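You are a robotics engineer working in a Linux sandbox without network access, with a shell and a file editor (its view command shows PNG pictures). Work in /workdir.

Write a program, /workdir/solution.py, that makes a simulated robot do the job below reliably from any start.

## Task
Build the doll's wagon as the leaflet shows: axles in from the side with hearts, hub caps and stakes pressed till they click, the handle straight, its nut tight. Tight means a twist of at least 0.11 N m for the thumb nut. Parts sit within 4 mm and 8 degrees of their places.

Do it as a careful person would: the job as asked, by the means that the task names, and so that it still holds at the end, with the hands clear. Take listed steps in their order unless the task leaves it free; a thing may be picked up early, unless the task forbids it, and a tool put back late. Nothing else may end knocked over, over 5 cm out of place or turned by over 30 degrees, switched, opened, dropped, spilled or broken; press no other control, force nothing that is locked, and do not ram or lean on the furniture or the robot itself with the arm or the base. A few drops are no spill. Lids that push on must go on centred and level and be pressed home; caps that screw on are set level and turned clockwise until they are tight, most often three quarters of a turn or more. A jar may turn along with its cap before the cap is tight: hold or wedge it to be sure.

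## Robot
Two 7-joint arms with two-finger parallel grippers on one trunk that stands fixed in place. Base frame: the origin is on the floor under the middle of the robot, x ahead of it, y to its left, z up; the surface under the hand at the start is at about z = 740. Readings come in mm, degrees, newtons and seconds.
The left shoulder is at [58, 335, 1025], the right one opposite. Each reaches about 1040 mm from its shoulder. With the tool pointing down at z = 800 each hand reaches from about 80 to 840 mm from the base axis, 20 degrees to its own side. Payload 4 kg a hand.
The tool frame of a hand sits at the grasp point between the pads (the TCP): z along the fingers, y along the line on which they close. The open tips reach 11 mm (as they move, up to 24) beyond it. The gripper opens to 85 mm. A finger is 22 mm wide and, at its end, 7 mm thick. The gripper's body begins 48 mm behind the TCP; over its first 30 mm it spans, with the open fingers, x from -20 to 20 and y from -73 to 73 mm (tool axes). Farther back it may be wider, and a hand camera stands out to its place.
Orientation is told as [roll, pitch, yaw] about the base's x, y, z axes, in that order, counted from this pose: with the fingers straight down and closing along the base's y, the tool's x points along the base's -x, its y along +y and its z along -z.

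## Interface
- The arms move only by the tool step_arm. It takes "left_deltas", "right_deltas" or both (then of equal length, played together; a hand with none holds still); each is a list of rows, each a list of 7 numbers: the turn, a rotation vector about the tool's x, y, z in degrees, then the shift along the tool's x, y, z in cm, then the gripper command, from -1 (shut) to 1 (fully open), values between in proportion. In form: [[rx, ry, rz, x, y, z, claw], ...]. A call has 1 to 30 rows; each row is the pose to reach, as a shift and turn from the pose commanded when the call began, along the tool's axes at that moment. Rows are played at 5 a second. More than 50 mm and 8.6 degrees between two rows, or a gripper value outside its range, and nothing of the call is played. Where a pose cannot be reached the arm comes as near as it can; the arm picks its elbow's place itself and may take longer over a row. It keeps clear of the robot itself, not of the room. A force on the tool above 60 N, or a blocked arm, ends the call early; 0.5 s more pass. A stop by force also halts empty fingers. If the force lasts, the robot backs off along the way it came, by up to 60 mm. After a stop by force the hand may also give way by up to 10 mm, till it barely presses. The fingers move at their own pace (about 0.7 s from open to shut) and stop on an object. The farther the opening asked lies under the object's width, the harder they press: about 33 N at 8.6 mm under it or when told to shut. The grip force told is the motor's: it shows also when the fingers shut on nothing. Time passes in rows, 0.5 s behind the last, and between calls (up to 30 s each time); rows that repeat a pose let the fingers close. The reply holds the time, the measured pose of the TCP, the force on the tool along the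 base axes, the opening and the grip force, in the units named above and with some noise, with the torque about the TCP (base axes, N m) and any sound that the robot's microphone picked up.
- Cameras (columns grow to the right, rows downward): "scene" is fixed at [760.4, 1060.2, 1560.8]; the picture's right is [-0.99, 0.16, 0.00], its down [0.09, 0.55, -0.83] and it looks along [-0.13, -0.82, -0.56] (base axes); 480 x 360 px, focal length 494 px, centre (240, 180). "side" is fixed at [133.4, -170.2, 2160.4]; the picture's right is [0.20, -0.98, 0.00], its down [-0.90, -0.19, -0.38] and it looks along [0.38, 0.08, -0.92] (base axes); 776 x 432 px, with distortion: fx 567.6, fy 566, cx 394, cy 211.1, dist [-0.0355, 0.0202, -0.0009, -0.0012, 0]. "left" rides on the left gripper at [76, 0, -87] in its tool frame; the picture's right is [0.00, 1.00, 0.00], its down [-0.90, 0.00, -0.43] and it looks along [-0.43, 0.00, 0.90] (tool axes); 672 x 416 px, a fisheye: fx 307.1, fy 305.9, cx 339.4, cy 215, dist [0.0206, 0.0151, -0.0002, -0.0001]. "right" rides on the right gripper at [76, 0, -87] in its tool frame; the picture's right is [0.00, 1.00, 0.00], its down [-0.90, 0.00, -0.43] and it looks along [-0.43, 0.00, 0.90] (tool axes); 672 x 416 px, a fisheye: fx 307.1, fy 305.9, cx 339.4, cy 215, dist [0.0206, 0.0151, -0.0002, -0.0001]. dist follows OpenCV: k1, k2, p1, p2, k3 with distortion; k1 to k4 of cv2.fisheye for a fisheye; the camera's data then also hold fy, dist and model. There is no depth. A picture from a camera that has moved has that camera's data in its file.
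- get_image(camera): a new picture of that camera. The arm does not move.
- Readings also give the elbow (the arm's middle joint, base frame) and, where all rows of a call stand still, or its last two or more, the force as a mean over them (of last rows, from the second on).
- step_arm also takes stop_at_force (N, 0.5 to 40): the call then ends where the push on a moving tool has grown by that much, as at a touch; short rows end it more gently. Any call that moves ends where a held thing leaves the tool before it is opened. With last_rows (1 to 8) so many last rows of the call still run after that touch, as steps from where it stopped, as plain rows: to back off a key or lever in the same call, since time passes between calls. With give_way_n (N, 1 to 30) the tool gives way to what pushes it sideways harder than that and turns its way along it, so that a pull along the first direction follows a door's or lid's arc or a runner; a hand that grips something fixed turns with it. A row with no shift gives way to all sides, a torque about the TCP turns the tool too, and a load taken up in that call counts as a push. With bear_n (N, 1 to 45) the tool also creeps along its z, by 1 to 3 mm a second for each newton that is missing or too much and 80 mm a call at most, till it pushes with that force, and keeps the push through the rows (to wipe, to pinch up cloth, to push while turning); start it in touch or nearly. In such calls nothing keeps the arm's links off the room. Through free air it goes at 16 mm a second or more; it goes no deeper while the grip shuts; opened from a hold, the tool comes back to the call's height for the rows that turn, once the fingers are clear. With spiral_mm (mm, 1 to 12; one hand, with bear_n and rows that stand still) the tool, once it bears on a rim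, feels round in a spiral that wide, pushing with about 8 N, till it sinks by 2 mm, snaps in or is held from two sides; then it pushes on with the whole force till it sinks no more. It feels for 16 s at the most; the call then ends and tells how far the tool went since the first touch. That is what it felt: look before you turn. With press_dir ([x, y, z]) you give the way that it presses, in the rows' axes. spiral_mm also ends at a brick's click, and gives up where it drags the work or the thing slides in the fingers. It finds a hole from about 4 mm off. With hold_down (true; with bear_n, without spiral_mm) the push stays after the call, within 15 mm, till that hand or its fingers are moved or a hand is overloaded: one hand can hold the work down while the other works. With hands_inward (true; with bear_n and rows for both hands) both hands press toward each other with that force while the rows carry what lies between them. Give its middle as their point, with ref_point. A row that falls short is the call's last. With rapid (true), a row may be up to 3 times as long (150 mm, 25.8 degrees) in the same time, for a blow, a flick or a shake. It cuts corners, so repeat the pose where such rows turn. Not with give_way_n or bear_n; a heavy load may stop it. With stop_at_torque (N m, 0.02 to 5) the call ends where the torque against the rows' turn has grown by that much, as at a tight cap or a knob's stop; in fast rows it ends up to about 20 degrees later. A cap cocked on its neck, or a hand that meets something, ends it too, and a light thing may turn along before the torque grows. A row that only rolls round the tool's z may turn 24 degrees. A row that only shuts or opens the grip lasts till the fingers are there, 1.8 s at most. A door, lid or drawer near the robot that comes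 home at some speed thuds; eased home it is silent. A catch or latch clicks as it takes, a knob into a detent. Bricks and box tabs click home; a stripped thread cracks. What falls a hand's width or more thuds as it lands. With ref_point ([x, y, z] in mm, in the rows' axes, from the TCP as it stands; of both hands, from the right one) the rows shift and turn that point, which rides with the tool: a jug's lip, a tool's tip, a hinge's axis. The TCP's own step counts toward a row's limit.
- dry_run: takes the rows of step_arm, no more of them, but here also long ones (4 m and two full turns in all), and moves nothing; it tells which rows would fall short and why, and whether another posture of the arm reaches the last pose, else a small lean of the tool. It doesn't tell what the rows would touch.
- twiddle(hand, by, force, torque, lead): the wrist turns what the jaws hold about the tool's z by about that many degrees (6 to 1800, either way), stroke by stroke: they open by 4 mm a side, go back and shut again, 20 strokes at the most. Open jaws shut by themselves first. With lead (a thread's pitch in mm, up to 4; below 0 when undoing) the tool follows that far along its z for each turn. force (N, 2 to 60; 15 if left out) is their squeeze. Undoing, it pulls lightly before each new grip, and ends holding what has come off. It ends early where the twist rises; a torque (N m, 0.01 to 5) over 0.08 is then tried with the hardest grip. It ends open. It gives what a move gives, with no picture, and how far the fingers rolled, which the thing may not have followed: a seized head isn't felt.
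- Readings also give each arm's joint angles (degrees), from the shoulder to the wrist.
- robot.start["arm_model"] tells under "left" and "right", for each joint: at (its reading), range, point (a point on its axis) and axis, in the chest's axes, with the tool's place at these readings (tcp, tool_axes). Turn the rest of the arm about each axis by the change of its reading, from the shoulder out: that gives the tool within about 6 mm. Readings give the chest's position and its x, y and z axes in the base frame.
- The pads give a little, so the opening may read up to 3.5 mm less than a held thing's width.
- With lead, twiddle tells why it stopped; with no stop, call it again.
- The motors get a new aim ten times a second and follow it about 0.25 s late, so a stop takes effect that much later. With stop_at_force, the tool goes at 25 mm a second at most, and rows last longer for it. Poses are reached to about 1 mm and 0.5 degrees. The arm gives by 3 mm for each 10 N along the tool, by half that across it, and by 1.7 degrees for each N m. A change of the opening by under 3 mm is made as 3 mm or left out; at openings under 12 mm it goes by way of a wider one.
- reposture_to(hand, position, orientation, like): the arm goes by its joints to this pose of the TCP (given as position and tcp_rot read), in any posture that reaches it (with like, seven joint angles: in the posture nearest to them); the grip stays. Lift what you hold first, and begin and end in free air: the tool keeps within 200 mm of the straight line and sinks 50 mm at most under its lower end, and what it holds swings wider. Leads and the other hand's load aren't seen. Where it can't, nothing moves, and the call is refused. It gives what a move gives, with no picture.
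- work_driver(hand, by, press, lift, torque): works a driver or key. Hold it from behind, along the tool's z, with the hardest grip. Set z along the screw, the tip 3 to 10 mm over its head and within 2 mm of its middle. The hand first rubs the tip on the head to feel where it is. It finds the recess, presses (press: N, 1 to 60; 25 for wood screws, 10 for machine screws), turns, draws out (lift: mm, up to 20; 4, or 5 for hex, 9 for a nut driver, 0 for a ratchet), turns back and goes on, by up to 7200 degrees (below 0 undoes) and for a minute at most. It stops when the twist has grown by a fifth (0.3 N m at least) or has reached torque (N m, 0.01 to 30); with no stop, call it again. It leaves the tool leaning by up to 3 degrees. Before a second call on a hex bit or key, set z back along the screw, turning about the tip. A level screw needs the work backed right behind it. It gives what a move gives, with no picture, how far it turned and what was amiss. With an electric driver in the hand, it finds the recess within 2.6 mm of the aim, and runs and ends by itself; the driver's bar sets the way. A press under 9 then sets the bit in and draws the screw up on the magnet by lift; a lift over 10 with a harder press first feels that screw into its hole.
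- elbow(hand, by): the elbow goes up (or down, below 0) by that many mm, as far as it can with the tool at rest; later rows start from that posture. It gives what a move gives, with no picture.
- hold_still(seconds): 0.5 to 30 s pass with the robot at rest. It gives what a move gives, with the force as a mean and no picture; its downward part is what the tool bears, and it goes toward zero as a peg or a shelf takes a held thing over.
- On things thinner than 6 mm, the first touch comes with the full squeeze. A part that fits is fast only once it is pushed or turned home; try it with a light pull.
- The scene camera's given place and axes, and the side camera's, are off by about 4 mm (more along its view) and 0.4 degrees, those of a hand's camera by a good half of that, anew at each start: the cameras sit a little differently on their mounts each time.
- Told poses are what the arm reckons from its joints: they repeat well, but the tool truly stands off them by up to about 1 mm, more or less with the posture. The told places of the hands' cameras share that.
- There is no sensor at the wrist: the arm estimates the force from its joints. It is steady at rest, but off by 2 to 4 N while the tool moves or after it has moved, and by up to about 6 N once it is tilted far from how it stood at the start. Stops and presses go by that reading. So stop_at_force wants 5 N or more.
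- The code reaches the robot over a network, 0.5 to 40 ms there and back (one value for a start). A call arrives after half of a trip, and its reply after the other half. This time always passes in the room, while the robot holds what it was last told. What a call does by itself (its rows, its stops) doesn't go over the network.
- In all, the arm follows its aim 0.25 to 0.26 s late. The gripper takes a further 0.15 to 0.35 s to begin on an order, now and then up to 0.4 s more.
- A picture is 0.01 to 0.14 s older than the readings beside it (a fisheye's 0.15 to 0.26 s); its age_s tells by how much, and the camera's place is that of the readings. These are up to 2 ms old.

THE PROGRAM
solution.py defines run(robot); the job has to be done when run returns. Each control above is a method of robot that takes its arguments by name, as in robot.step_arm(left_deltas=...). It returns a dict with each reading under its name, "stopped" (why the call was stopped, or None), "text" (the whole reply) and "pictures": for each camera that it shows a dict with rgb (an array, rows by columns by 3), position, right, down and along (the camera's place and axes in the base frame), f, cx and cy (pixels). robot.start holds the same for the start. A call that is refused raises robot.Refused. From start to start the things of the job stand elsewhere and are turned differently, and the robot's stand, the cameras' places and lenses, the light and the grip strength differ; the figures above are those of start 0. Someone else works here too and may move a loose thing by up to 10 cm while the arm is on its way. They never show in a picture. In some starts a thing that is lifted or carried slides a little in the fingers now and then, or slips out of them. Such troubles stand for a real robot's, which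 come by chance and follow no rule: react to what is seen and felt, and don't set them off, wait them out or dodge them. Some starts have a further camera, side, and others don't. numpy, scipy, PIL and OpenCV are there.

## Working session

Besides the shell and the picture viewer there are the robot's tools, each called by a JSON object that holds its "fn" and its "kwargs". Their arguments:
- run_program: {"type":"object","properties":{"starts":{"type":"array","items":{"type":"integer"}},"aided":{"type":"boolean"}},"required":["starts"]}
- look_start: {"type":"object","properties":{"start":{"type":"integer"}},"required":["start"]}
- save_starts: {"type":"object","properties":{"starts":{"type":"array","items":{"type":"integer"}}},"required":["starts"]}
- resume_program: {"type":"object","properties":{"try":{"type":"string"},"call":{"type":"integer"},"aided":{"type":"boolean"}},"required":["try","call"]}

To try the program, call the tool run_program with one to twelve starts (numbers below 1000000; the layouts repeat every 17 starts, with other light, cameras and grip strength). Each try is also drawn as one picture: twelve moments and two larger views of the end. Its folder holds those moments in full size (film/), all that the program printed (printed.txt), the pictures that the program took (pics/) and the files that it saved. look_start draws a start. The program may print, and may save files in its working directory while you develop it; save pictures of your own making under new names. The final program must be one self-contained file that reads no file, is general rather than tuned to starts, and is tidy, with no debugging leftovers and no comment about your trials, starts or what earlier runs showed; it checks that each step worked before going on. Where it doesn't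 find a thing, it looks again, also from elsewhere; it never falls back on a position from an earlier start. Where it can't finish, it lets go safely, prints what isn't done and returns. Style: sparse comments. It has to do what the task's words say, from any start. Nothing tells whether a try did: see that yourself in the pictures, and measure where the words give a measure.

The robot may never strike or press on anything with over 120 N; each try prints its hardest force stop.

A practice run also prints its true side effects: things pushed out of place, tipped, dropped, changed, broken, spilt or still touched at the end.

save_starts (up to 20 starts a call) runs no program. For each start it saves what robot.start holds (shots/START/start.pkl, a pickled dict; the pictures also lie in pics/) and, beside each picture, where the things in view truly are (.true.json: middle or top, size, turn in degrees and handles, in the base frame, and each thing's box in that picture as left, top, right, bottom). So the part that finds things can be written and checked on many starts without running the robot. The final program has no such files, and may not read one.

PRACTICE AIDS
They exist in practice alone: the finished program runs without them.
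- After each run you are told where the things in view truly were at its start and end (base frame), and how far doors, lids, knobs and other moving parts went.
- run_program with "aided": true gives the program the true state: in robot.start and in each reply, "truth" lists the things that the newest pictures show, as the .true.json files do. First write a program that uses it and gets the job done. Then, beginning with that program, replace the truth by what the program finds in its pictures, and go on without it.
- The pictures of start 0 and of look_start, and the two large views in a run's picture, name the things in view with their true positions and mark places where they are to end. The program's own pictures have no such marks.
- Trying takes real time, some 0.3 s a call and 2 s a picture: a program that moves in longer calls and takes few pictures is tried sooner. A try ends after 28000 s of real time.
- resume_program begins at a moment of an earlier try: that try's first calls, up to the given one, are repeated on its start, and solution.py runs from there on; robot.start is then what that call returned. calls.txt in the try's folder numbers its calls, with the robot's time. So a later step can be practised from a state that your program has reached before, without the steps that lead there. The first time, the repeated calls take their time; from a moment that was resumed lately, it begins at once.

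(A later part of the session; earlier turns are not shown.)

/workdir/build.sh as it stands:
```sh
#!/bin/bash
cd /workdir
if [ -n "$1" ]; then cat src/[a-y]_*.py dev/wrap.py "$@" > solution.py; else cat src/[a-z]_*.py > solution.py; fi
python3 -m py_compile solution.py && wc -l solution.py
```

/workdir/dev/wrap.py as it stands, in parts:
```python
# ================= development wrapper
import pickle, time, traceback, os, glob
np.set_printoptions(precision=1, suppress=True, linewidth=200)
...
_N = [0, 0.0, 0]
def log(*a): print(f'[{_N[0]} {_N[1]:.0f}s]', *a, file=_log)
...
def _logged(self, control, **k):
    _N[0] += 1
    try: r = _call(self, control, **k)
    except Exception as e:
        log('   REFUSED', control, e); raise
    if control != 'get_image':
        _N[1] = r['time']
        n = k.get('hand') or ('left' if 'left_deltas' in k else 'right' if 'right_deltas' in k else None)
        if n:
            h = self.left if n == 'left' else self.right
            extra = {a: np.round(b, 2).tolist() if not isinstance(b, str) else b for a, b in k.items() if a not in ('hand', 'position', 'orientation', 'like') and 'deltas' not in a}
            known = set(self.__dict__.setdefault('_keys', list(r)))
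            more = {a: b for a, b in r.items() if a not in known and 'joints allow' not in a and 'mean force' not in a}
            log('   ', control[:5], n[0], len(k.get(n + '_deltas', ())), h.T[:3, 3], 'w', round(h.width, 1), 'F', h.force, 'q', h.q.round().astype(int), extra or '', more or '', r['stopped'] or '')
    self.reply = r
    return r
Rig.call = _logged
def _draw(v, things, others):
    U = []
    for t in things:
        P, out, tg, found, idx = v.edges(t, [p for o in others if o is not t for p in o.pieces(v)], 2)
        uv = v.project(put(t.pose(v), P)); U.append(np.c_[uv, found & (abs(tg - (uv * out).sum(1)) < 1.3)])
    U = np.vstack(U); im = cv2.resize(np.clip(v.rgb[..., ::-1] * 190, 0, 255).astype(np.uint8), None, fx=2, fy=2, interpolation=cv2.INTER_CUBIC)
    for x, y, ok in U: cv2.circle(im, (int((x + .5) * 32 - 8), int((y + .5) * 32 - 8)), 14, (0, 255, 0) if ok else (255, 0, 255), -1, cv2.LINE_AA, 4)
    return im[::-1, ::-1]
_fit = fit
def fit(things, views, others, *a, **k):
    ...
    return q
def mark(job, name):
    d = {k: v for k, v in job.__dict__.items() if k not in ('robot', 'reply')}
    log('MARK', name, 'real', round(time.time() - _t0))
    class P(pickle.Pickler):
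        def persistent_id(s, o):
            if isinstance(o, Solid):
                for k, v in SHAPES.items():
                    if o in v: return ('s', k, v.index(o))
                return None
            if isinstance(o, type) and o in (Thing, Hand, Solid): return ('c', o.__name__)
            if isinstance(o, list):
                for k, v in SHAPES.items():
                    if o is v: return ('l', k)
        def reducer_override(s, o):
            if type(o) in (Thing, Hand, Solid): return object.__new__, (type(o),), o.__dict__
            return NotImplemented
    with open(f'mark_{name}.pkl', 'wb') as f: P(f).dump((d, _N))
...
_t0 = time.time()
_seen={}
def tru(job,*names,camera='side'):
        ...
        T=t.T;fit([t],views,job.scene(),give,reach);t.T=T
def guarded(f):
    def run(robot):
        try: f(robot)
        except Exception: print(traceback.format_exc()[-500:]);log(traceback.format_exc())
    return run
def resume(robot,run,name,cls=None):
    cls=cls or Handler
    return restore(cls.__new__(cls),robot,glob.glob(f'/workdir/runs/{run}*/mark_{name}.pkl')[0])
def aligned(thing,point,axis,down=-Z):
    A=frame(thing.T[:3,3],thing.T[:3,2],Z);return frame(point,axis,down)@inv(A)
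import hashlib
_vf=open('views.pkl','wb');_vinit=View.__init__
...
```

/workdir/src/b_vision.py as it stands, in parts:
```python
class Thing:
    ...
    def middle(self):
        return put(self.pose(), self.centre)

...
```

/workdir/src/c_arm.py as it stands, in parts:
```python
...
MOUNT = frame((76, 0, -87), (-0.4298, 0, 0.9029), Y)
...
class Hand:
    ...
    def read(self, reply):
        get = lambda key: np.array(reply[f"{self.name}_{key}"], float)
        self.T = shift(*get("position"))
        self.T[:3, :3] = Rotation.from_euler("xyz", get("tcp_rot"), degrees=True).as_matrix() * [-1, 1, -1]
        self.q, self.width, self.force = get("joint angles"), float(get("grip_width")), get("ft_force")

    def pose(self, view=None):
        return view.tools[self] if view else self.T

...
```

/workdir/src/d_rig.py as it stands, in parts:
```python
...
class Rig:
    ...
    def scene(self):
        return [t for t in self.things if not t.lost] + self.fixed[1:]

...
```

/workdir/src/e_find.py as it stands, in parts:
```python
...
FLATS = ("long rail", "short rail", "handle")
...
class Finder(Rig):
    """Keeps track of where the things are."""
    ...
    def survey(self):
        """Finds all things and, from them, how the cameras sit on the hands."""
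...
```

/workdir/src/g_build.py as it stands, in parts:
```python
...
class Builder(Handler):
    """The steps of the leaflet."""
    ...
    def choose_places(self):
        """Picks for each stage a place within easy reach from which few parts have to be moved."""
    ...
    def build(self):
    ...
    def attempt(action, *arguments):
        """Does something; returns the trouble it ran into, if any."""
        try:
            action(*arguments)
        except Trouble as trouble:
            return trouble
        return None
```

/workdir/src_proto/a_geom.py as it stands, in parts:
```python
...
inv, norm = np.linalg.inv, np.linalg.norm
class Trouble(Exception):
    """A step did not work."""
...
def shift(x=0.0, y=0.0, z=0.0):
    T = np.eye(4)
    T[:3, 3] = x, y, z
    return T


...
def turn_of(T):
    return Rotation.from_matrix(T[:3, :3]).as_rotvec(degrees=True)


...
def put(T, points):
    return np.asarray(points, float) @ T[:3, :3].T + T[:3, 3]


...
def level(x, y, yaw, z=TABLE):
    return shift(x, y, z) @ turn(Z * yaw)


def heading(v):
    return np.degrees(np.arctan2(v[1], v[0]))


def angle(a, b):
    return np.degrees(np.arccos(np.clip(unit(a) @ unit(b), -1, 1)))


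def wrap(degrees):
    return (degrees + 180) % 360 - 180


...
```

```bash
cd /workdir && ls runs | tail -3; ls runs/037_start0 runs/037_start0/pics | head -30; head -c 600 runs/037_start0/printed.txt; head -5 runs/037_start0/calls.txt
python3 - <<'E'
s=open('/workdir/dev/wrap.py').read()
a=s.index('_fit = fit');b=s.index('def mark(')
s=s[:a]+'''def _on(t): return getattr(t.on, 'name', getattr(t.on, 'kind', '-'))
_match, _check, _recognise = Finder.match, Finder.check, Finder.recognise
_last = [0, None]
def _m(self, thing, views, *a, **k):
    r = _match(self, thing, views, *a, **k); _last[:] = r[0], thing.T; return r
def _shot(self, thing, views, T):
    _N[2] += 1; os.makedirs('fits', exist_ok=True); keep, thing.T = thing.T, T
    for i, v in enumerate(views[:2]): cv2.imwrite(f'fits/{_N[2]:03d}_{i}.jpg', _draw(v, [thing], self.scene()))
    thing.T = keep
def _c(self, thing, views, *a, **k):
    B = thing.T; r = _check(self, thing, views, *a, **k); T = _last[1]; _shot(self, thing, views, T)
    log(f'fit#{_N[2]}', sys._getframe(1).f_code.co_name, thing.kind, 'on', _on(thing), f'q={_last[0]:.2f}', 'ok' if r else 'FAIL', 'moved', put(T, thing.centre) - put(B, thing.centre), turn_of(T @ inv(B)), _err(self, thing))
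    return r
def _r(self, thing, views, *a, **k):
    B = thing.middle(); r = _recognise(self, thing, views, *a, **k)
    if views: _shot(self, thing, views, thing.T)
    log(f'fit#{_N[2]}', 'recognise', thing.kind, 'ok' if r else 'FAIL', 'propped' * thing.propped, 'moved', thing.middle() - B, 'at', thing.middle(), _err(self, thing))
    return r
Finder.match, Finder.check, Finder.recognise = _m, _c, _r
_NAMES = {'stake': 'corner stake', 'body': 'doll wagon body', 'cap': 'hub cap', 'long rail': 'long side rail', 'short rail': 'short end rail', 'axle': 'wagon axle', 'handle': 'wagon handle', 'wheel': 'wagon wheel', 'nut': 'thumb nut'}
_truth = []
def _err(job, thing):
    c = [t for t in _truth if t['name'] == _NAMES.get(thing.kind)]
    if not c: return ''
    t = min(c, key=lambda t: norm(t['centre'] - thing.middle()))
    return f"true-{(t['centre'] - thing.middle()).round().astype(int)}" + (f" yaw{wrap(t['yaw'] - heading(thing.pose()[:3, 0])):.1f}" if thing.kind in ('body', *FLATS) else '') + f" tilt{t['tilt']}"
'''+s[b:]
s=s.replace("import pickle, time,","import sys, pickle, time,")
s=s.replace("    self.reply = r\n","    elif 'truth' in r: _truth[:] = r['truth']['things'] if isinstance(r['truth'], dict) else r['truth']\n    self.reply = r\n")
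s=s.replace("if k not in ('robot', 'reply')}","if k not in ('robot', 'reply')}; d['overview'] = None")
s=s.replace("log('MARK', name, 'real', round(time.time() - _t0))","log('MARK', name, 'real', round(time.time() - _t0), 'cpu', round(time.process_time()))")
a=s.index('_seen={}');b=s.index('def guarded')
s=s[:a]+s[b:]
a=s.index('def aligned');b=s.index('import hashlib')
s=s[:a]+s[b:]
s=s.replace("cls=cls or Handler","cls=cls or Builder")
s+='''_tinit = Trouble.__init__
def _tlogged(self, *a):
    _tinit(self, *a); log('TROUBLE', *a, [f'{f.name}:{f.lineno}' for f in traceback.extract_stack()[-6:-1]])
Trouble.__init__ = _tlogged
def _traced(cls, name):
    f = getattr(cls, name)
    def g(self, *a, **k):
        log('>', name, *[getattr(x, 'name', getattr(x, 'kind', '')) for x in a], *[x.middle() for x in a if isinstance(x, Thing)],
            *[f'slant {angle(x.T[:3,2],Z):.0f} at {x.T[:3,3]} open {x.opening:.0f} pen {x.penalty:.1f}' for x in a if isinstance(x, Grip)])
        return f(self, *a, **k)
    setattr(cls, name, g)
for _n in ('take', 'set_down', 'locate', 'tidy_up', 'insert', 'push_home', 'press', 'screw', 'present'): _traced(Builder, _n)
_steps, _count, LIMIT = Builder.steps, [0], [99, None]
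class Halt(Exception): pass
def _marked(self):
    for x in _steps(self):
        if sys._getframe(1).f_code.co_name == '<lambda>':
            _count[0] += 1; mark(self, f'{_N[0]}'); log('STEP', x[0])
            if x[0] == LIMIT[1] or self.__dict__.get('troubles', 0) > LIMIT[0]: raise Halt(x[0])
        yield x
Builder.steps = _marked
_tidy = Builder.tidy_up
def _tidied(self):
    self.troubles = self.__dict__.get('troubles', 0) + 1
    if self.troubles > LIMIT[0]: raise Halt('troubles')
    _tidy(self)
Builder.tidy_up = _tidied
def verdict(job):
    seen = {}
    for h in job.hands:
        try: job.attempt(job.see_body, h)
        except Exception: continue
        for t in _truth: seen[t['name'], tuple(t['centre'])] = t
    body = next((t for t in seen.values() if 'body' in t['name']), None)
    if body:
        B = inv(level(*body['centre'][:2], body['yaw'], body['centre'][2]) @ shift(-36, 0, 28))
        for t in sorted(seen.values(), key=lambda t: t['name']): log('END', t['name'], put(B, t['centre']), round(wrap(t['yaw'] - body['yaw'])), t['tilt'])
def full(robot, job=None):
    try:
        if job is None:
            job = Builder(robot); job.survey(); mark(job, 'survey')
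            for h in job.hands: D = inv(MOUNT) @ h.mount; log('mount', h.name, D[:3, 3], turn_of(D))
            job.choose_places(); log({k: (P[:2, 3], round(heading(P[:3, 0]))) for k, P in job.places.items()})
        job.build(); print('left:', [x[0] for x in _steps(job)][:2], round(_N[1])); verdict(job)
    except Halt as e: print('halt', e, round(_N[1]))
'''
open('/workdir/dev/wrap.py','w').write(s)
E
cat > dev/y1.py <<'E'
LIMIT[:] = 2, 'second front wheel'
run = guarded(full)
E
./build.sh dev/y1.py
```

```text
037_start15
037_start16
037_start7
runs/037_start0:
calls.txt
film
film.png
log.txt
mark_survey.pkl
pics
printed.txt
solution.py
views.pkl

runs/037_start0/pics:
000_left.json
000_left.png
000_right.json
000_right.png
000_scene.json
000_scene.png
000_side.json
000_side.png
005_left.json
005_left.png
011_right.json
011_right.png
015_left.json
015_left.png
019_left.json
019_left.png
024_left.json
024_left.png
1 2.9 s step_arm
2 6.1 s step_arm
3 7.1 s hold_still
4 7.1 s get_image
5 11.1 s step_arm
2014 solution.py
```

```bash
cd /workdir && sed -i 's/^LIMIT.*/LIMIT[:] = 2, None/' dev/y1.py && ./build.sh dev/y1.py
```

```text
2014 solution.py
```

{"fn": "run_program", "kwargs": {"starts": [0,3,8,13], "aided": true}}

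```text
start 0: the program ran to its end; ended at 521 s after 240 calls; force stops 0; side effects: none; picture: runs/038_start0/film.png
truly, at the start (base frame, mm): doll wagon body middle [614.0, -65.0, 768.0], turned 93.0 degrees; wagon axle middle [657.0, 260.0, 761.0], turned -174.0 degrees; wagon wheel middle [468.0, 244.0, 774.0], turned -74.0 degrees; wagon wheel middle [491.0, 168.0, 774.0], turned -74.0 degrees; wagon axle middle [701.0, 264.0, 761.0], turned -174.0 degrees; wagon wheel middle [522.0, 260.0, 774.0], turned -74.0 degrees; wagon wheel middle [544.0, 183.0, 774.0], turned -74.0 degrees; long side rail middle [481.0, -10.0, 745.0], turned 82.0 degrees; short end rail middle [764.0, -351.0, 745.0], turned 170.0 degrees; long side rail middle [535.0, -422.0, 745.0], turned 41.0 degrees; short end rail middle [796.0, -465.0, 745.0], turned 66.0 degrees; wagon handle middle [627.0, -285.0, 744.0], turned -21.0 degrees; hub cap middle [792.0, 281.0, 746.0], turned -40.0 degrees; hub cap middle [789.0, 204.0, 746.0], turned 96.0 degrees; corner stake middle [659.0, 120.0, 748.0], turned -23.0 degrees; corner stake middle [495.0, -133.0, 748.0], turned -82.0 degrees
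truly, at the end (base frame, mm): doll wagon body middle [525.0, -110.0, 768.0], turned 0.0 degrees; wagon axle middle [551.0, -110.0, 783.0], turned -179.0 degrees; wagon wheel middle [475.0, 240.0, 774.0], turned -68.0 degrees; wagon wheel middle [551.0, -48.0, 782.0], turned -180.0 degrees; wagon axle middle [426.0, 40.0, 759.0], turned -153.0 degrees; wagon wheel middle [527.0, 261.0, 774.0], turned -68.0 degrees; wagon wheel middle [427.0, -41.0, 768.0], turned -171.0 degrees; long side rail middle [331.0, 91.0, 745.0], turned 90.0 degrees; short end rail middle [764.0, -351.0, 745.0], turned 170.0 degrees; long side rail middle [535.0, -422.0, 745.0], turned 41.0 degrees; short end rail middle [796.0, -465.0, 745.0], turned 66.0 degrees; wagon handle middle [627.0, -285.0, 744.0], turned -21.0 degrees; hub cap middle [792.0, 281.0, 746.0], turned -40.0 degrees; hub cap middle [789.0, 204.0, 746.0], turned 96.0 degrees; corner stake middle [659.0, 120.0, 748.0], turned -23.0 degrees; corner stake middle [490.0, -349.0, 748.0], turned -123.0 degrees
rear axle: the wheel is not on the axle
in locate
    if self.recognise(thing, self.watch(spot), spot, 170):
       ~~~~~~~~~~~~~~^^^^^^^^^^^^^^^^^^^^^^^^^^^^^^^^^^^^
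  File "solution.py", line 1920, in _r
    log(f'fit#{_N[2]}', 'recognise', thing.kind, 'ok' if r else 'FAIL', 'propped' * thing.propped, 'moved', thing.middle() - B, 'at', thing.middle(), _err(self, thing))
                                                                        ~~~~~~~~~~^~~~~~~~~~~~~~~
TypeError: can't multiply sequence by non-int of type 'numpy.bool'

start 3: the program ran to its end; ended at 427 s after 194 calls; force stops 0; side effects: none; picture: runs/038_start3/film.png
truly, at the start (base frame, mm): doll wagon body middle [605.0, 49.0, 768.0], turned 90.0 degrees; wagon axle middle [700.0, 371.0, 761.0], turned -175.0 degrees; wagon wheel middle [501.0, 398.0, 774.0], turned -103.0 degrees; wagon wheel middle [484.0, 320.0, 774.0], turned -103.0 degrees; wagon axle middle [744.0, 375.0, 761.0], turned -175.0 degrees; wagon wheel middle [556.0, 386.0, 774.0], turned -103.0 degrees; wagon wheel middle [538.0, 308.0, 774.0], turned -103.0 degrees; long side rail middle [540.0, -224.0, 745.0], turned 8.0 degrees; short end rail middle [651.0, -372.0, 745.0], turned -147.0 degrees; long side rail middle [554.0, -300.0, 745.0], turned 178.0 degrees; short end rail middle [706.0, -192.0, 745.0], turned 61.0 degrees; wagon handle middle [416.0, 49.0, 744.0], turned 28.0 degrees; hub cap middle [689.0, 163.0, 746.0], turned -18.0 degrees; hub cap middle [506.0, 198.0, 746.0], turned -82.0 degrees; corner stake middle [691.0, 228.0, 748.0], turned -6.0 degrees; corner stake middle [438.0, 179.0, 748.0], turned 131.0 degrees
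truly, at the end (base frame, mm): doll wagon body middle [529.0, -152.0, 768.0], turned 10.0 degrees; wagon axle middle [399.0, 415.0, 754.0], turned -85.0 degrees; wagon wheel middle [488.0, 395.0, 774.0], turned -98.0 degrees; wagon wheel middle [478.0, 316.0, 774.0], turned -98.0 degrees; wagon axle middle [523.0, -14.0, 758.0], turned -144.0 degrees; wagon wheel middle [538.0, -87.0, 768.0], turned 10.0 degrees; wagon wheel middle [533.0, 308.0, 774.0], turned -98.0 degrees; long side rail middle [540.0, -224.0, 745.0], turned 8.0 degrees; short end rail middle [651.0, -372.0, 745.0], turned -147.0 degrees; long side rail middle [554.0, -300.0, 745.0], turned 178.0 degrees; short end rail middle [706.0, -192.0, 745.0], turned 61.0 degrees; wagon handle middle [416.0, 49.0, 744.0], turned 28.0 degrees; hub cap middle [689.0, 163.0, 746.0], turned -18.0 degrees; hub cap middle [506.0, 198.0, 746.0], turned -82.0 degrees; corner stake middle [691.0, 228.0, 748.0], turned -6.0 degrees; corner stake middle [438.0, 179.0, 748.0], turned 131.0 degrees
rear axle: the wheel is not where it was
in locate
    if self.recognise(thing, self.watch(spot), spot, 170):
       ~~~~~~~~~~~~~~^^^^^^^^^^^^^^^^^^^^^^^^^^^^^^^^^^^^
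  File "solution.py", line 1920, in _r
    log(f'fit#{_N[2]}', 'recognise', thing.kind, 'ok' if r else 'FAIL', 'propped' * thing.propped, 'moved', thing.middle() - B, 'at', thing.middle(), _err(self, thing))
                                                                        ~~~~~~~~~~^~~~~~~~~~~~~~~
TypeError: can't multiply sequence by non-int of type 'numpy.bool'

start 8: the program ran to its end; ended at 513 s after 246 calls; force stops 0; side effects: none; picture: runs/038_start8/film.png
truly, at the start (base frame, mm): doll wagon body middle [619.0, -58.0, 768.0], turned 90.0 degrees; wagon axle middle [674.0, 248.0, 761.0], turned -180.0 degrees; wagon wheel middle [515.0, 249.0, 774.0], turned -69.0 degrees; wagon wheel middle [544.0, 174.0, 774.0], turned -69.0 degrees; wagon axle middle [718.0, 248.0, 761.0], turned -180.0 degrees; wagon wheel middle [567.0, 269.0, 774.0], turned -69.0 degrees; wagon wheel middle [596.0, 194.0, 774.0], turned -69.0 degrees; long side rail middle [568.0, -344.0, 745.0], turned -4.0 degrees; short end rail middle [808.0, -457.0, 745.0], turned 53.0 degrees; long side rail middle [560.0, -390.0, 745.0], turned 1.0 degrees; short end rail middle [567.0, -463.0, 745.0], turned -24.0 degrees; wagon handle middle [397.0, -133.0, 744.0], turned 21.0 degrees; hub cap middle [755.0, 349.0, 746.0], turned 111.0 degrees; hub cap middle [724.0, 100.0, 746.0], turned -13.0 degrees; corner stake middle [483.0, 94.0, 748.0], turned 139.0 degrees; corner stake middle [698.0, -221.0, 748.0], turned 151.0 degrees
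truly, at the end (base frame, mm): doll wagon body middle [528.0, -141.0, 768.0], turned -2.0 degrees; wagon axle middle [499.0, 157.0, 756.0], turned -52.0 degrees; wagon wheel middle [518.0, 249.0, 774.0], turned -66.0 degrees; wagon wheel middle [552.0, -56.0, 747.0], turned 170.0 degrees; wagon axle middle [559.0, 57.0, 746.0], turned 176.0 degrees; wagon wheel middle [569.0, 272.0, 774.0], turned -66.0 degrees; wagon wheel middle [602.0, 198.0, 774.0], turned -66.0 degrees; long side rail middle [568.0, -344.0, 745.0], turned -4.0 degrees; short end rail middle [808.0, -457.0, 745.0], turned 53.0 degrees; long side rail middle [560.0, -390.0, 745.0], turned 1.0 degrees; short end rail middle [567.0, -463.0, 745.0], turned -24.0 degrees; wagon handle middle [290.0, -49.0, 744.0], turned -150.0 degrees; hub cap middle [755.0, 349.0, 746.0], turned 111.0 degrees; hub cap middle [724.0, 100.0, 746.0], turned -13.0 degrees; corner stake middle [483.0, 94.0, 748.0], turned 139.0 degrees; corner stake middle [698.0, -221.0, 748.0], turned 151.0 degrees
rear axle: the wheel is not where it was
in locate
    if self.recognise(thing, self.watch(spot), spot, 170):
       ~~~~~~~~~~~~~~^^^^^^^^^^^^^^^^^^^^^^^^^^^^^^^^^^^^
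  File "solution.py", line 1920, in _r
    log(f'fit#{_N[2]}', 'recognise', thing.kind, 'ok' if r else 'FAIL', 'propped' * thing.propped, 'moved', thing.middle() - B, 'at', thing.middle(), _err(self, thing))
                                                                        ~~~~~~~~~~^~~~~~~~~~~~~~~
TypeError: can't multiply sequence by non-int of type 'numpy.bool'

start 13: the program ran to its end; ended at 371 s after 170 calls; force stops 0; side effects: none; picture: runs/038_start13/film.png
truly, at the start (base frame, mm): doll wagon body middle [605.0, -65.0, 768.0], turned 94.0 degrees; wagon axle middle [690.0, 294.0, 761.0], turned 172.0 degrees; wagon wheel middle [420.0, 200.0, 774.0], turned -57.0 degrees; wagon wheel middle [464.0, 133.0, 774.0], turned -57.0 degrees; wagon axle middle [734.0, 288.0, 761.0], turned 172.0 degrees; wagon wheel middle [467.0, 230.0, 774.0], turned -57.0 degrees; wagon wheel middle [511.0, 163.0, 774.0], turned -57.0 degrees; long side rail middle [446.0, -196.0, 745.0], turned 96.0 degrees; short end rail middle [712.0, -293.0, 745.0], turned -115.0 degrees; long side rail middle [458.0, -421.0, 745.0], turned 135.0 degrees; short end rail middle [852.0, -316.0, 745.0], turned -169.0 degrees; wagon handle middle [555.0, -269.0, 744.0], turned -16.0 degrees; hub cap middle [698.0, -85.0, 746.0], turned 112.0 degrees; hub cap middle [742.0, 53.0, 746.0], turned -69.0 degrees; corner stake middle [668.0, -313.0, 748.0], turned 145.0 degrees; corner stake middle [488.0, -54.0, 748.0], turned -93.0 degrees
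truly, at the end (base frame, mm): doll wagon body middle [527.0, -150.0, 768.0], turned 0.0 degrees; wagon axle middle [554.0, 0.0, 759.0], turned -154.0 degrees; wagon wheel middle [425.0, 202.0, 774.0], turned -52.0 degrees; wagon wheel middle [554.0, -81.0, 768.0], turned -176.0 degrees; wagon axle middle [734.0, 288.0, 761.0], turned 172.0 degrees; wagon wheel middle [469.0, 236.0, 774.0], turned -52.0 degrees; wagon wheel middle [519.0, 173.0, 774.0], turned -52.0 degrees; long side rail middle [290.0, 33.0, 745.0], turned 60.0 degrees; short end rail middle [712.0, -293.0, 745.0], turned -115.0 degrees; long side rail middle [458.0, -421.0, 745.0], turned 135.0 degrees; short end rail middle [852.0, -316.0, 745.0], turned -169.0 degrees; wagon handle middle [555.0, -269.0, 744.0], turned -16.0 degrees; hub cap middle [698.0, -85.0, 746.0], turned 112.0 degrees; hub cap middle [742.0, 53.0, 746.0], turned -69.0 degrees; corner stake middle [668.0, -313.0, 748.0], turned 145.0 degrees; corner stake middle [329.0, -25.0, 748.0], turned 152.0 degrees
front axle: the wheel is not on the axle
in locate
    if self.recognise(thing, self.watch(spot), spot, 170):
       ~~~~~~~~~~~~~~^^^^^^^^^^^^^^^^^^^^^^^^^^^^^^^^^^^^
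  File "solution.py", line 1920, in _r
    log(f'fit#{_N[2]}', 'recognise', thing.kind, 'ok' if r else 'FAIL', 'propped' * thing.propped, 'moved', thing.middle() - B, 'at', thing.middle(), _err(self, thing))
                                                                        ~~~~~~~~~~^~~~~~~~~~~~~~~
TypeError: can't multiply sequence by non-int of type 'numpy.bool'
```

```bash
cd /workdir; sed -i "s/'propped' \* thing.propped/'propped' * bool(thing.propped)/" dev/wrap.py; ./lg 038_start13 . 200 | sed -n '/mount right/,$p' | grep -v '^\S* \S* hold' | sed -n '/take left axle/,$p' | head -70
```

```text
[123 262s] > take left axle [690.6 294.3 761. ] slant 65 at [ 16.8 0. -91.6] open 20 pen 0.1
[124 268s] step_ l 3 [ 329.6 499.8 1000.5] w 55.5 F [ 0.5 -0.4 1.6] 
[125 272s] step_ l 16 [695.2 332.1 965.5] w 55.5 F [-1.2 -0.9 0.1] 
[126 274s] step_ l 8 [695.1 330.6 837.1] w 55.5 F [-1.3 0. -0.6] 
[128 275s] fit#17 reach axle on - q=0.95 ok moved [-0.4 1. -0. ] [-0. 0. 0.] true-[ 0 -1 0] tilt90
[129 277s] step_ l 3 [695.3 331. 837.5] w 20.4 F [-1.1 0.7 -0.5] 
[130 278s] step_ l 5 [693.5 319.7 810.2] w 20.4 F [ 0.3 -0.1 0.1] 
[131 280s] step_ l 7 [690.9 304.9 778.4] w 20.4 F [-1.2 -0.3 1.1] {'stop_at_force': 12} 
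[132 282s] step_ l 3 [691. 305.1 778.8] w 5.6 F [-0.8 -0.4 1.2] 
[133 284s] step_ l 8 [692.1 305.6 839.3] w 5.6 F [-1. -1.6 0. ] 
[134 287s] step_ r 12 [ 369.5 -360.3 1000.4] w 55.5 F [ 1.3 1.7 -0.7] 
[135 291s] step_ l 14 [513.7 121.9 850.1] w 5.6 F [ 2.2 -1.3 0.8] 
[136 293s] repos l 0 [513. 122.2 849.1] w 5.6 F [ 0.7 -0.4 0.6] 
[137 296s] step_ l 13 [373.2 66.7 896.9] w 5.6 F [ 1.6 -0.5 -0.1] 
[138 297s] repos l 0 [373.6 66.4 896.4] w 5.6 F [ 1. 0.1 -1. ] 
[139 299s] step_ l 5 [373.9 66.7 835.6] w 5.6 F [ 2.4 -0.4 -0.7] 
[141 300s] fit#18 wheel_on_axle wheel on - q=0.97 ok moved [-0.1 -0.4 -0. ] [ 0.6 -1. -1. ] true-[-1 0 0] tilt90
[141 300s] fit#19 in_hand axle on left q=0.85 ok moved [-0.2 0.4 0.7] [ 0. 1. -0.1] true-[0 0 0] tilt90
[141 300s] > insert left axle [379.8 75.7 818.1]
[142 302s] step_ l 6 [380.9 71.8 792.2] w 5.6 F [ 0.6 -0.2 1.1] 
[143 306s] step_ l 17 [408.5 89.8 793. ] w 5.6 F [-1.7 -2.5 1.9] {'stop_at_force': 5} 
[144 307s] step_ l 5 [409.5 90.4 817.6] w 5.6 F [ 1.3 -0.5 0.6] 
[145 310s] step_ l 8 [409. 90.3 886.9] w 5.6 F [ 2. -1.7 1.7] 
[146 311s] step_ r 3 [ 370. -359.9 1000.5] w 55.5 F [ 0.6 1.1 -0.3] 
[147 314s] step_ r 14 [ 468.2 -276.3 933.2] w 55.5 F [-0.1 0.6 -0.3] 
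[148 317s] step_ r 13 [ 552.9 -213. 857.3] w 55.5 F [-0.2 1.5 -0.2] 
[149 319s] repos r 0 [ 552.6 -213.7 858.4] w 55.5 F [ 0.3 3.2 -1.4] 
[150 321s] step_ l 6 [408.3 90.4 947.4] w 5.6 F [ 1.3 -1.1 0.5] 
[151 324s] step_ l 14 [472.7 64.9 949.9] w 5.6 F [-1.1 -0.9 -0.8] 
[152 327s] step_ l 13 [531.2 41.9 952. ] w 5.6 F [-0.4 -2.1 -1.9] 
[153 331s] repos l 0 [531. 40.9 952.8] w 5.6 F [-1.2 -1.2 -1.4] 
[154 333s] step_ l 6 [530.3 42. 891.7] w 5.6 F [-0.3 -0.7 -1. ] 
[155 335s] step_ l 8 [531.1 42. 892.8] w 5.6 F [-2.3 -1. -1.7] 
[156 337s] step_ l 9 [530.9 41.5 892.7] w 5.6 F [-1.9 -1.4 -1.2] 
[157 339s] step_ l 6 [554.4 11.2 843.4] w 5.6 F [-1.2 -1. 0. ] 
[161 341s] TROUBLE the wheel is not on the axle ['<module>:74', 'run:1956', 'full:2011', 'build:1849', 'fit_axle:1550']
[161 341s] > tidy_up
[162 358s] step_ l 13 [554.1 11.5 777.4] w 5.6 F [-0.6 -1.6 0.4] {'stop_at_force': 8}  stopped in row 13 (left hand): FORCE
[163 360s] step_ l 3 [553.5 11.2 776.6] w 20.0 F [-0.5 -2.1 -0.8] 
[164 362s] step_ l 6 [553.6 38.1 836.8] w 20.0 F [-1. -1. -1.4] 
[164 362s] > locate wheel [553.9 64.2 824.6]
[165 365s] step_ l 13 [556.3 65.1 904.9] w 20.0 F [ 0. -0.9 -0.6] 
[168 370s] step_ l 16 [551.5 67. 905.2] w 20.0 F [ 1.3 -2. -0.9] 
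[170 371s] Traceback (most recent call last):
 File "solution.py", line 1849, in build
 step(*arguments)
 ~~~~^^^^^^^^^^^^
 File "solution.py", line 1550, in fit_axle
 raise Trouble("the wheel is not on the axle")
<run_path>.Trouble: the wheel is not on the axle
During handling of the above exception, another exception occurred:
Traceback (most recent call last):
 File "solution.py", line 1956, in run
 try: f(robot)
 ~^^^^^^^
 File "solution.py", line 2011, in full
 job.build(); print('left:', [x[0] for x in _steps(job)][:2], round(_N[1])); verdict(job)
 ~~~~~~~~~^^
 File "solution.py", line 1858, in build
 trouble = self.attempt(self.tidy_up)
 File "solution.py", line 1864, in attempt
 action(*arguments)
 ~~~~~~^^^^^^^^^^^^
 File "solution.py", line 1993, in _tidied
 _tidy(self)
 ~~~~~^^^^^^
 File "solution.py", line 1977, in g
 return f(self, *a, **k)
 File "solution.py", line 1300, in tidy_up
 self.locate(thing)
```

```bash
cd /workdir && ls runs/038_start13/pics | grep png | tail -8; cat view.py | head -20; python3 view.py v/a.png 1 2 1 runs/038_start13/pics/{142_left,160_left,162_right}.png runs/038_start13/film/08.png 2>&1 | tail -1; ls runs/038_start13/film; grep -n "def spear" -A22 dev/xlib.py | cut -c1-260; grep -n "^def" dev/xlib.py
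```

```text
144_right.png
149_right.png
155_left.png
170_left.png
190_left.png
192_right.png
199_left.png
202_left.png
import cv2,sys,numpy as np
# view.py out scale cols rot files...
out=sys.argv[1];sc=float(sys.argv[2]);cols=int(sys.argv[3]);rot=int(sys.argv[4])
ims=[]
for f in sys.argv[5:]:
    crop=None
    if ':' in f: f,c=f.split(':');crop=list(map(int,c.split(',')))
    im=cv2.imread(f)
    if crop: im=im[crop[1]:crop[3],crop[0]:crop[2]]
    im=cv2.resize(im,None,fx=sc,fy=sc,interpolation=cv2.INTER_CUBIC)
    im=np.clip(im*(235/max(60,np.percentile(im,99.5))),0,255).astype(np.uint8)
    if rot: im=im[::-1,::-1].copy()
    cv2.putText(im,f.split('/')[-1][:-4],(4,16),0,.55,(0,255,0),1);ims.append(im)
h=max(i.shape[0] for i in ims);w=max(i.shape[1] for i in ims)
ims=[cv2.copyMakeBorder(i,0,h-i.shape[0],0,w-i.shape[1],0) for i in ims]
while len(ims)%cols: ims.append(np.zeros_like(ims[0]))
cv2.imwrite(out,np.vstack([np.hstack(ims[i:i+cols]) for i in range(0,len(ims),cols)]))

00_0s.png
01_18s.png
02_38s.png
03_83s.png
04_104s.png
05_124s.png
06_160s.png
07_190s.png
08_224s.png
09_268s.png
10_314s.png
11_371s.png
1:def snd(job): return {k:v for k,v in job.reply.items() if 'sound' in k or 'heard' in k}
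2:def thread(job,axle,wheel):
13:def insert(job,axle,wheel,x):
33:def carry(job,goal,hands=None):
37:def back(job,x):
41:def farwheel(job,wheel,axle,x):
54:def duo(job,goals,step,**o):
57:def docap(job,cap,x):
79:def flip(job):
100:def stake_grips(stake):
105:def dostake(job,stake,xy,hands=None):
120:def pressstakes(job,pair):
136:def relay_stake(job,stake,xy,yaw):
147:def dorail(job,rail,goals,hands=None):
162:def refind(job,t,h):
165:def hgrips(x): return [Grip((x,0,4.5),*leaning(-Z,s*X,tilt),22,2.5-abs(tilt)/7,14,abs(tilt)/60) for s in (1,-1) for tilt in (0,15,30,-15)]
166:def holddown(job,h):
169:def dohandle(job):
172:def dohandle2(job):
183:def donut(job):
```

```bash
cd /workdir && python3 view.py v/a.png 1 2 1 runs/038_start13/pics/{170_left,190_left,192_right,199_left}.png; sed -n 2,32p dev/xlib.py | cut -c1-260
```

```text
def thread(job,axle,wheel):
        L,R=job.hands
        B=inv(axle.pose())[:3,:3];G=[Grip((0,0,-90),*leaning(B@-Z,Z,25),6,9)]
        job.take(L,axle,G[0]);job.lift(L,60)
        def target(gap):
            n=wheel.pose()[:3,2];n=unit(n*[1,1,0])*np.sign(n[0]);return aligned(axle,wheel.middle()-n*(7+gap)+.5*Z,n)
        job.travel(L,shift(0,0,45)@target(15));v=job.look(L);job.check(wheel,[v],(5,5,0.1,1,1,5));peek(job,[axle],[v],(3,1,3,1,5,1))
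        job.settle(L,target(6));log('thread',job.line(L,target(-17),2,stop_at_force=7))
        wheel.on=axle;wheel.T=shift(0,0,-7)
        job.line(L,shift(0,0,25)@L.T@turn(Y*5),5);job.lift(L,90);job.line(L,L.T@turn(Y*33));job.line(L,L.T@turn(Y*-30))
        wheel.T=shift(0,0,-69);job.check(wheel,[job.look(L)],(1,1,8,3,3,0),20)
def insert(job,axle,wheel,x):
        L,R=job.hands;body=job.body
        g=Grip((x,28,-56),*leaning(Z,Y,-30),22,18,20)
        def target(gap):
            P=body.pose();return aligned(axle,put(P,(x,-55-gap,-44)),P[:3,1])
        L.busy=True;job.grip(R,55);job.travel(R,body.pose()@g.T@HOVER);R.busy=True
        job.travel(L,shift(0,0,40)@target(15),steady=True)
        vr,vl=job.look(R),job.look(L);peek(job,[wheel],[vr]);peek(job,[axle],[vr,vl]);tru(job,'axle')
        job.reach(R,body,g)
        v=job.look(L);job.check(body,[v])
        job.settle(L,target(4));log('insert',job.line(L,target(-12),2,stop_at_force=7),job.line(L,target(-60),5,stop_at_force=7));tru(job,'wheel','axle','body')
        axle.move_to(body);axle.T=frame((x,-55+60,-44),Y,Z);wheel.on=body;wheel.T=frame((x,-63,-44),Y,Z)
        job.grip(L,36)
        g=Grip((0,0,-SHAFT-4),*leaning(X,Z,15),18,7,aside=-11)
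        job.settle(L,axle.pose()@g.T);v=job.look(L);peek(job,[axle],[v]);tru(job,'axle')
        job.line(L,shift(0,0,-2.5)@L.T);job.grip(L,0)
        axle.T=frame((x,-55-14+SHAFT,-44),Y,Z);T=axle.pose()@g.T;n=body.pose()[:3,1]
        job.line(L,shift(*n*-74)@T,5,stop_at_force=8)
        log('push',job.line(L,shift(*n*-6)@T,4,stop_at_force=8));log('home',job.line(L,shift(*n*3)@T,1.5,stop_at_force=6),(L.T[:3,3]-T[:3,3])@n)
        job.let_go(L,40);job.let_go(R,50);v=job.look(L);job.check(body,[v]);peek(job,[wheel,axle],[v]);tru(job,'wheel','axle','body')
```

View /workdir/v/a.png

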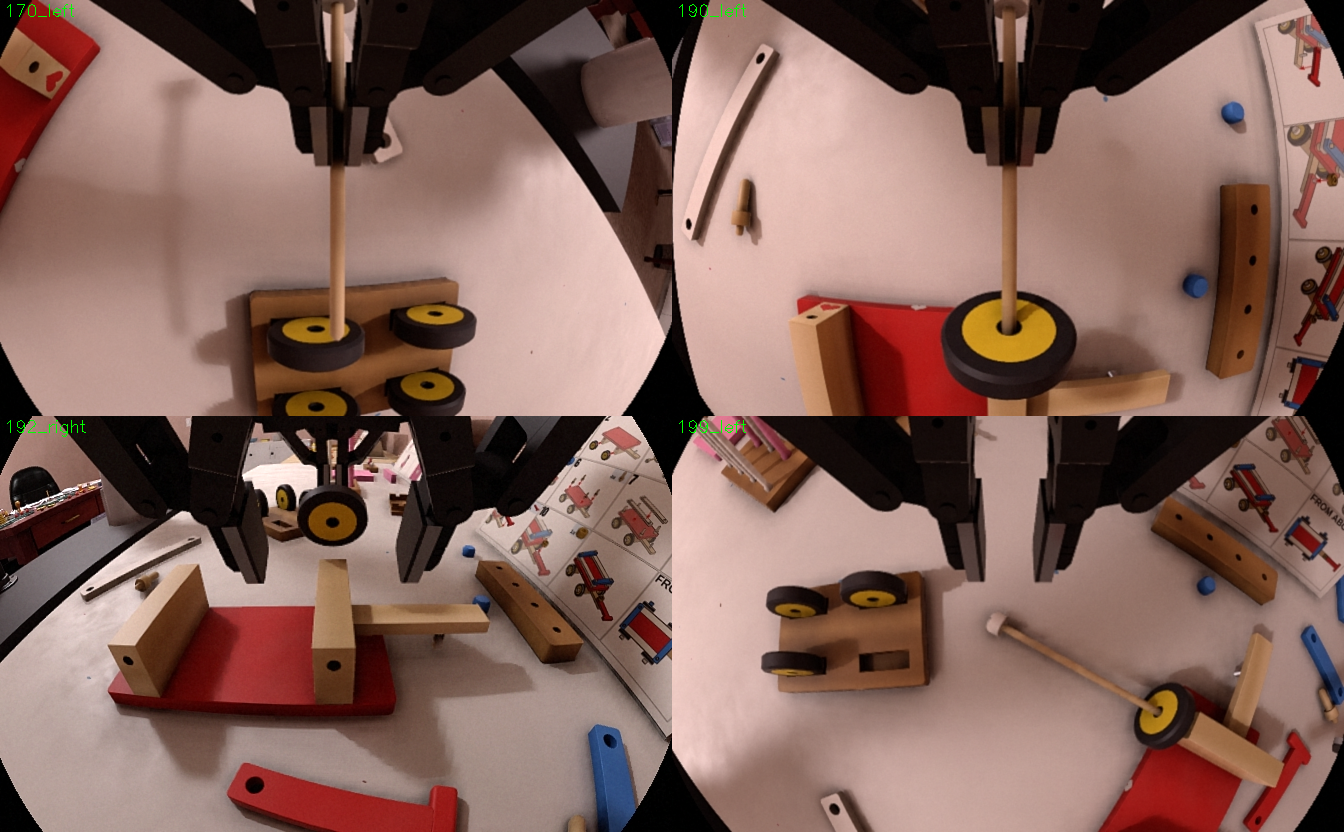

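```bash
cd /workdir && grep -l "thread" runs/*/log.txt; for f in $(grep -l "thread" runs/*/log.txt | tail -2); do echo $f; grep -A14 " thread" $f | sed -e 's/ q \[[^]]*\]//' -e 's/  */ /g' | cut -c1-150 | head -34; done; ./lg 038_start0 'fit#|STEP|>|TROUB|FORCE' 150 | sed -n '/take left axle/,$p' | head -40
```

```text
runs/009_start0/log.txt
runs/011_start0/log.txt
runs/012_start0/log.txt
runs/013_start0/log.txt
runs/014_start0/log.txt
runs/013_start0/log.txt
[255 410s] thread None
[256 412s] step_ l 9 [410.5 226.6 816.9] w 5.6 F [-0.6 1.7 0. ] 
[257 414s] step_ l 8 [410.5 226.8 876.7] w 5.6 F [ 0.3 0.2 -0.2] 
[258 416s] step_ l 9 [410.3 226.3 877. ] w 5.6 F [-0.4 0.6 0.1] {'left hand out of reach, approached as far as the arm can': 'row 6 (row 6: joint 4 at
[259 418s] step_ l 9 [410.2 225.9 877.2] w 5.6 F [-1.1 1.6 -0.1] 
[261 419s] fit#57 wheel on axle q=0.04 moved [ -0.1 0. -10.1] [ 0.1 -0.4 -0.1] at [421.7 229.5 858.1]
[262 421s] step_ r 3 [ 439. -216.4 858.1] w 55.6 F [-0.1 0.4 -0.5] 
[263 423s] step_ r 8 [ 562.2 -212.3 857.9] w 55.6 F [-1.7 -0.1 -1.2] 
[264 427s] step_ l 15 [489.5 109.6 857.5] w 5.6 F [-0.6 1.2 0.1] 
[265 432s] repos l 0 [488.6 109.6 858.6] w 5.6 F [0.1 1.8 0.4] 
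[266 435s] step_ l 14 [561.8 1. 841.5] w 5.6 F [-1.5 2.3 -0.7] 
[267 436s] repos l 0 [562.1 0.7 841.7] w 5.6 F [-0.9 1.6 0.1] 
[271 438s] fit#58 body on - q=0.82 moved [ 0.6 -5.6 1.1] [-0.1 0.2 -0.3] at [ 536.9 -154.4 769. ]
[271 438s] fit#59 body on - q=0.87 moved [ 0.8 -4.5 -0.7] [ 0.3 -0.1 -0.1] at [ 537. -153.2 767.2]
[271 438s] fit#60 wheel on axle q=0.84 moved [ 7.4 0.7 15.4] [ 0.9 -9.8 -3. ] at [563. -39.1 816.8]
runs/014_start0/log.txt
[163 284s] thread None
[164 286s] step_ l 9 [406.6 143.3 812.8] w 5.6 F [ 0.3 0.8 -0.6] 
[165 288s] step_ l 10 [406.3 143.3 902.8] w 5.6 F [-0.1 0.6 0.7] 
[166 291s] step_ l 8 [407.1 142.3 903.4] w 5.6 F [ 0.2 -0.4 -2. ] 
[167 293s] step_ l 8 [407.2 143.1 903.2] w 5.6 F [-0.4 0.8 -0.2] 
[169 294s] fit#41 wheel on axle q=0.91 moved [ 1.4 -0.2 -0.3] [ 0. -0.6 -0. ] at [435.1 150.9 891.5]
[170 295s] step_ r 3 [ 437.6 -150.4 872. ] w 55.6 F [ 0.9 -0.3 0. ] 
[171 297s] step_ r 8 [ 438.2 -213.2 857.6] w 55.6 F [ 0.3 0. -1. ] 
[172 300s] step_ l 8 [ 405.8 142.4 1034.2] w 5.6 F [-0.4 0.8 -0.5] 
[173 303s] step_ l 12 [423.7 80.5 999.9] w 5.6 F [-0.5 1.1 0.7] 
[174 306s] step_ l 12 [437.1 17.2 967.3] w 5.6 F [-0.5 2.3 1.2] 
[175 308s] step_ l 8 [438.4 18. 838.5] w 5.6 F [0.4 2.5 1.8] 
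[179 310s] fit#42 wheel on axle q=1.00 moved [ 0.3 0.5 -1.2] [-0.3 -0.5 1.3] at [438.6 -8.2 822.9]
[179 310s] fit#43 axle on left q=0.79 moved [0.7 0.2 1.7] [-0. 0.5 0. ] at [438. 1.3 823.4]
[180 310s] TRUE wagon axle [438.0, 2.0, 824.0] 179.0 90
--
[234 395s] thread None
[235 397s] step_ l 9 [384.6 219.6 814.2] w 5.6 F [-0.1 0.8 -0.2] 
[236 400s] step_ l 10 [384.7 219.9 903.8] w 5.6 F [ 0. 0.9 -1.5] 
[237 401s] step_ l 8 [384.4 219.5 904. ] w 5.6 F [ 0.4 0.5 -0.8] {'left hand out of reach, approached as far as the arm can': 'row 4 (row 4: joint 4 a
[238 403s] step_ l 8 [384.6 218.9 904.1] w 5.6 F [ 0.3 0.1 -0.3] 
[240 404s] fit#53 wheel on axle q=0.00 moved [0. 0. 0.] [0. 0. 0.] at [407.2 225.6 884.5]
[241 406s] step_ r 3 [ 438.6 -214.4 857.5] w 55.6 F [-0.6 0.9 -2.3] 
[242 408s] step_ r 8 [ 562.3 -213.1 857.1] w 55.6 F [-1.4 0.8 -0.4] 
[243 412s] step_ l 15 [476.7 114.2 869.6] w 5.6 F [-1. 1.7 0.3] 
[244 421s] repos l 0 [475.7 113.4 870. ] w 5.6 F [-0.5 0.8 -0.3] 
[245 425s] step_ l 14 [561.8 17.5 838.3] w 5.6 F [-1.2 1.9 -1. ] 
[246 427s] repos l 0 [561.4 16.8 838.2] w 5.6 F [-1. 2.1 -0.7] 
[250 429s] fit#54 wheel on axle q=0.09 moved [-0.9 0.6 -0.3] [-0.3 0.5 -0.2] at [562. -10. 824.7]
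[250 429s] fit#55 axle on left q=0.53 moved [-0.4 0.2 0.5] [-0.3 0.1 0.3] at [561.3 2.3 823.3]
[251 429s] TRUE wagon axle [561.0, 1.0, 824.0] 179.0 90
[123 260s] > take left axle [656.8 259.5 761. ] slant 65 at [ 16.8 0. -91.6] open 20 pen 0.1
[130 280s] fit#17 reach axle on - q=0.97 ok moved [-0. 1.1 -0. ] [-0. -0. 0.] true-[ 0 -1 0] tilt90
[144 308s] fit#18 wheel_on_axle wheel on - q=0.96 ok moved [-0.3 0.2 -0. ] [ 0.3 -1. 0. ] true-[1 0 0] tilt90
[144 308s] fit#19 in_hand axle on left q=0.97 ok moved [0. 0.2 0.9] [-0. 0.7 0. ] true-[0 0 1] tilt90
[144 308s] > insert left axle [391. 139.3 817.9]
[162 346s] fit#20 in_hand axle on left q=0.62 ok moved [0.2 0.1 0.2] [-0. -0.3 0. ] true-[0 0 0] tilt91
[166 350s] fit#21 reach body on - q=0.75 ok moved [-0.2 -0.8 -0. ] [-0. -0. -0.2] true-[0 0 0] yaw0.0 tilt180
[172 358s] fit#22 fit_axle body on - q=0.89 ok moved [-0.8 1. -0. ] [ 0. -0. 0.3] true-[ 0 -1 0] yaw-0.2 tilt180
[172 358s] > insert left axle [551.5 41.7 823.6]
[177 369s] > push_home left 
[191 401s] fit#23 see_body body on - q=0.87 ok moved [-0.2 -0.1 0. ] [-0. 0. 0.2] true-[0 0 0] yaw-0.5 tilt180
[191 401s] fit#24 sits wheel on body q=0.73 ok moved [0.8 0.6 1.5] [-1. -0. 1.6] true-[0 0 1] tilt90
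[191 401s] STEP rear axle
[194 403s] fit#25 see_body body on - q=0.88 ok moved [0.1 0.1 0. ] [-0. 0. -0.] true-[ 0 -1 0] yaw-0.5 tilt180
[194 403s] > take left axle [700.6 264.2 761. ] slant 75 at [ 16.5 0. -112.1] open 20 pen 0.4
[200 416s] fit#26 reach axle on - q=0.76 ok moved [ 0.4 0.9 -0. ] [0. 0. 0.] true-[ 0 -1 0] tilt90
[211 440s] fit#27 wheel_on_axle wheel on - q=0.96 ok moved [ 0.5 0.1 -0. ] [ 0.3 -1. 0.5] true-[-1 0 0] tilt90
[211 440s] fit#28 in_hand axle on left q=0.81 ok moved [-0.4 0.3 -0.3] [-0. 1. 0.] true-[0 1 0] tilt90
[211 440s] > insert left axle [444.6 155. 819. ]
[227 474s] TROUBLE the wheel is not on the axle ['<module>:74', 'run:1956', 'full:2011', 'build:1849', 'fit_axle:1550']
[227 474s] > tidy_up
[228 496s] step_ l 13 [425.6 70.8 772.4] w 5.6 F [-1.1 1.1 1.4] {'stop_at_force': 8}  stopped in row 13 (left hand): FORCE
[230 499s] > locate wheel [426.7 -31.8 823.7]
<run_path>.Trouble: the wheel is not on the axle
 log(f'fit#{_N[2]}', 'recognise', thing.kind, 'ok' if r else 'FAIL', 'propped' * thing.propped, 'moved', thing.middle() - B, 'at', thing.middle(), _er
```

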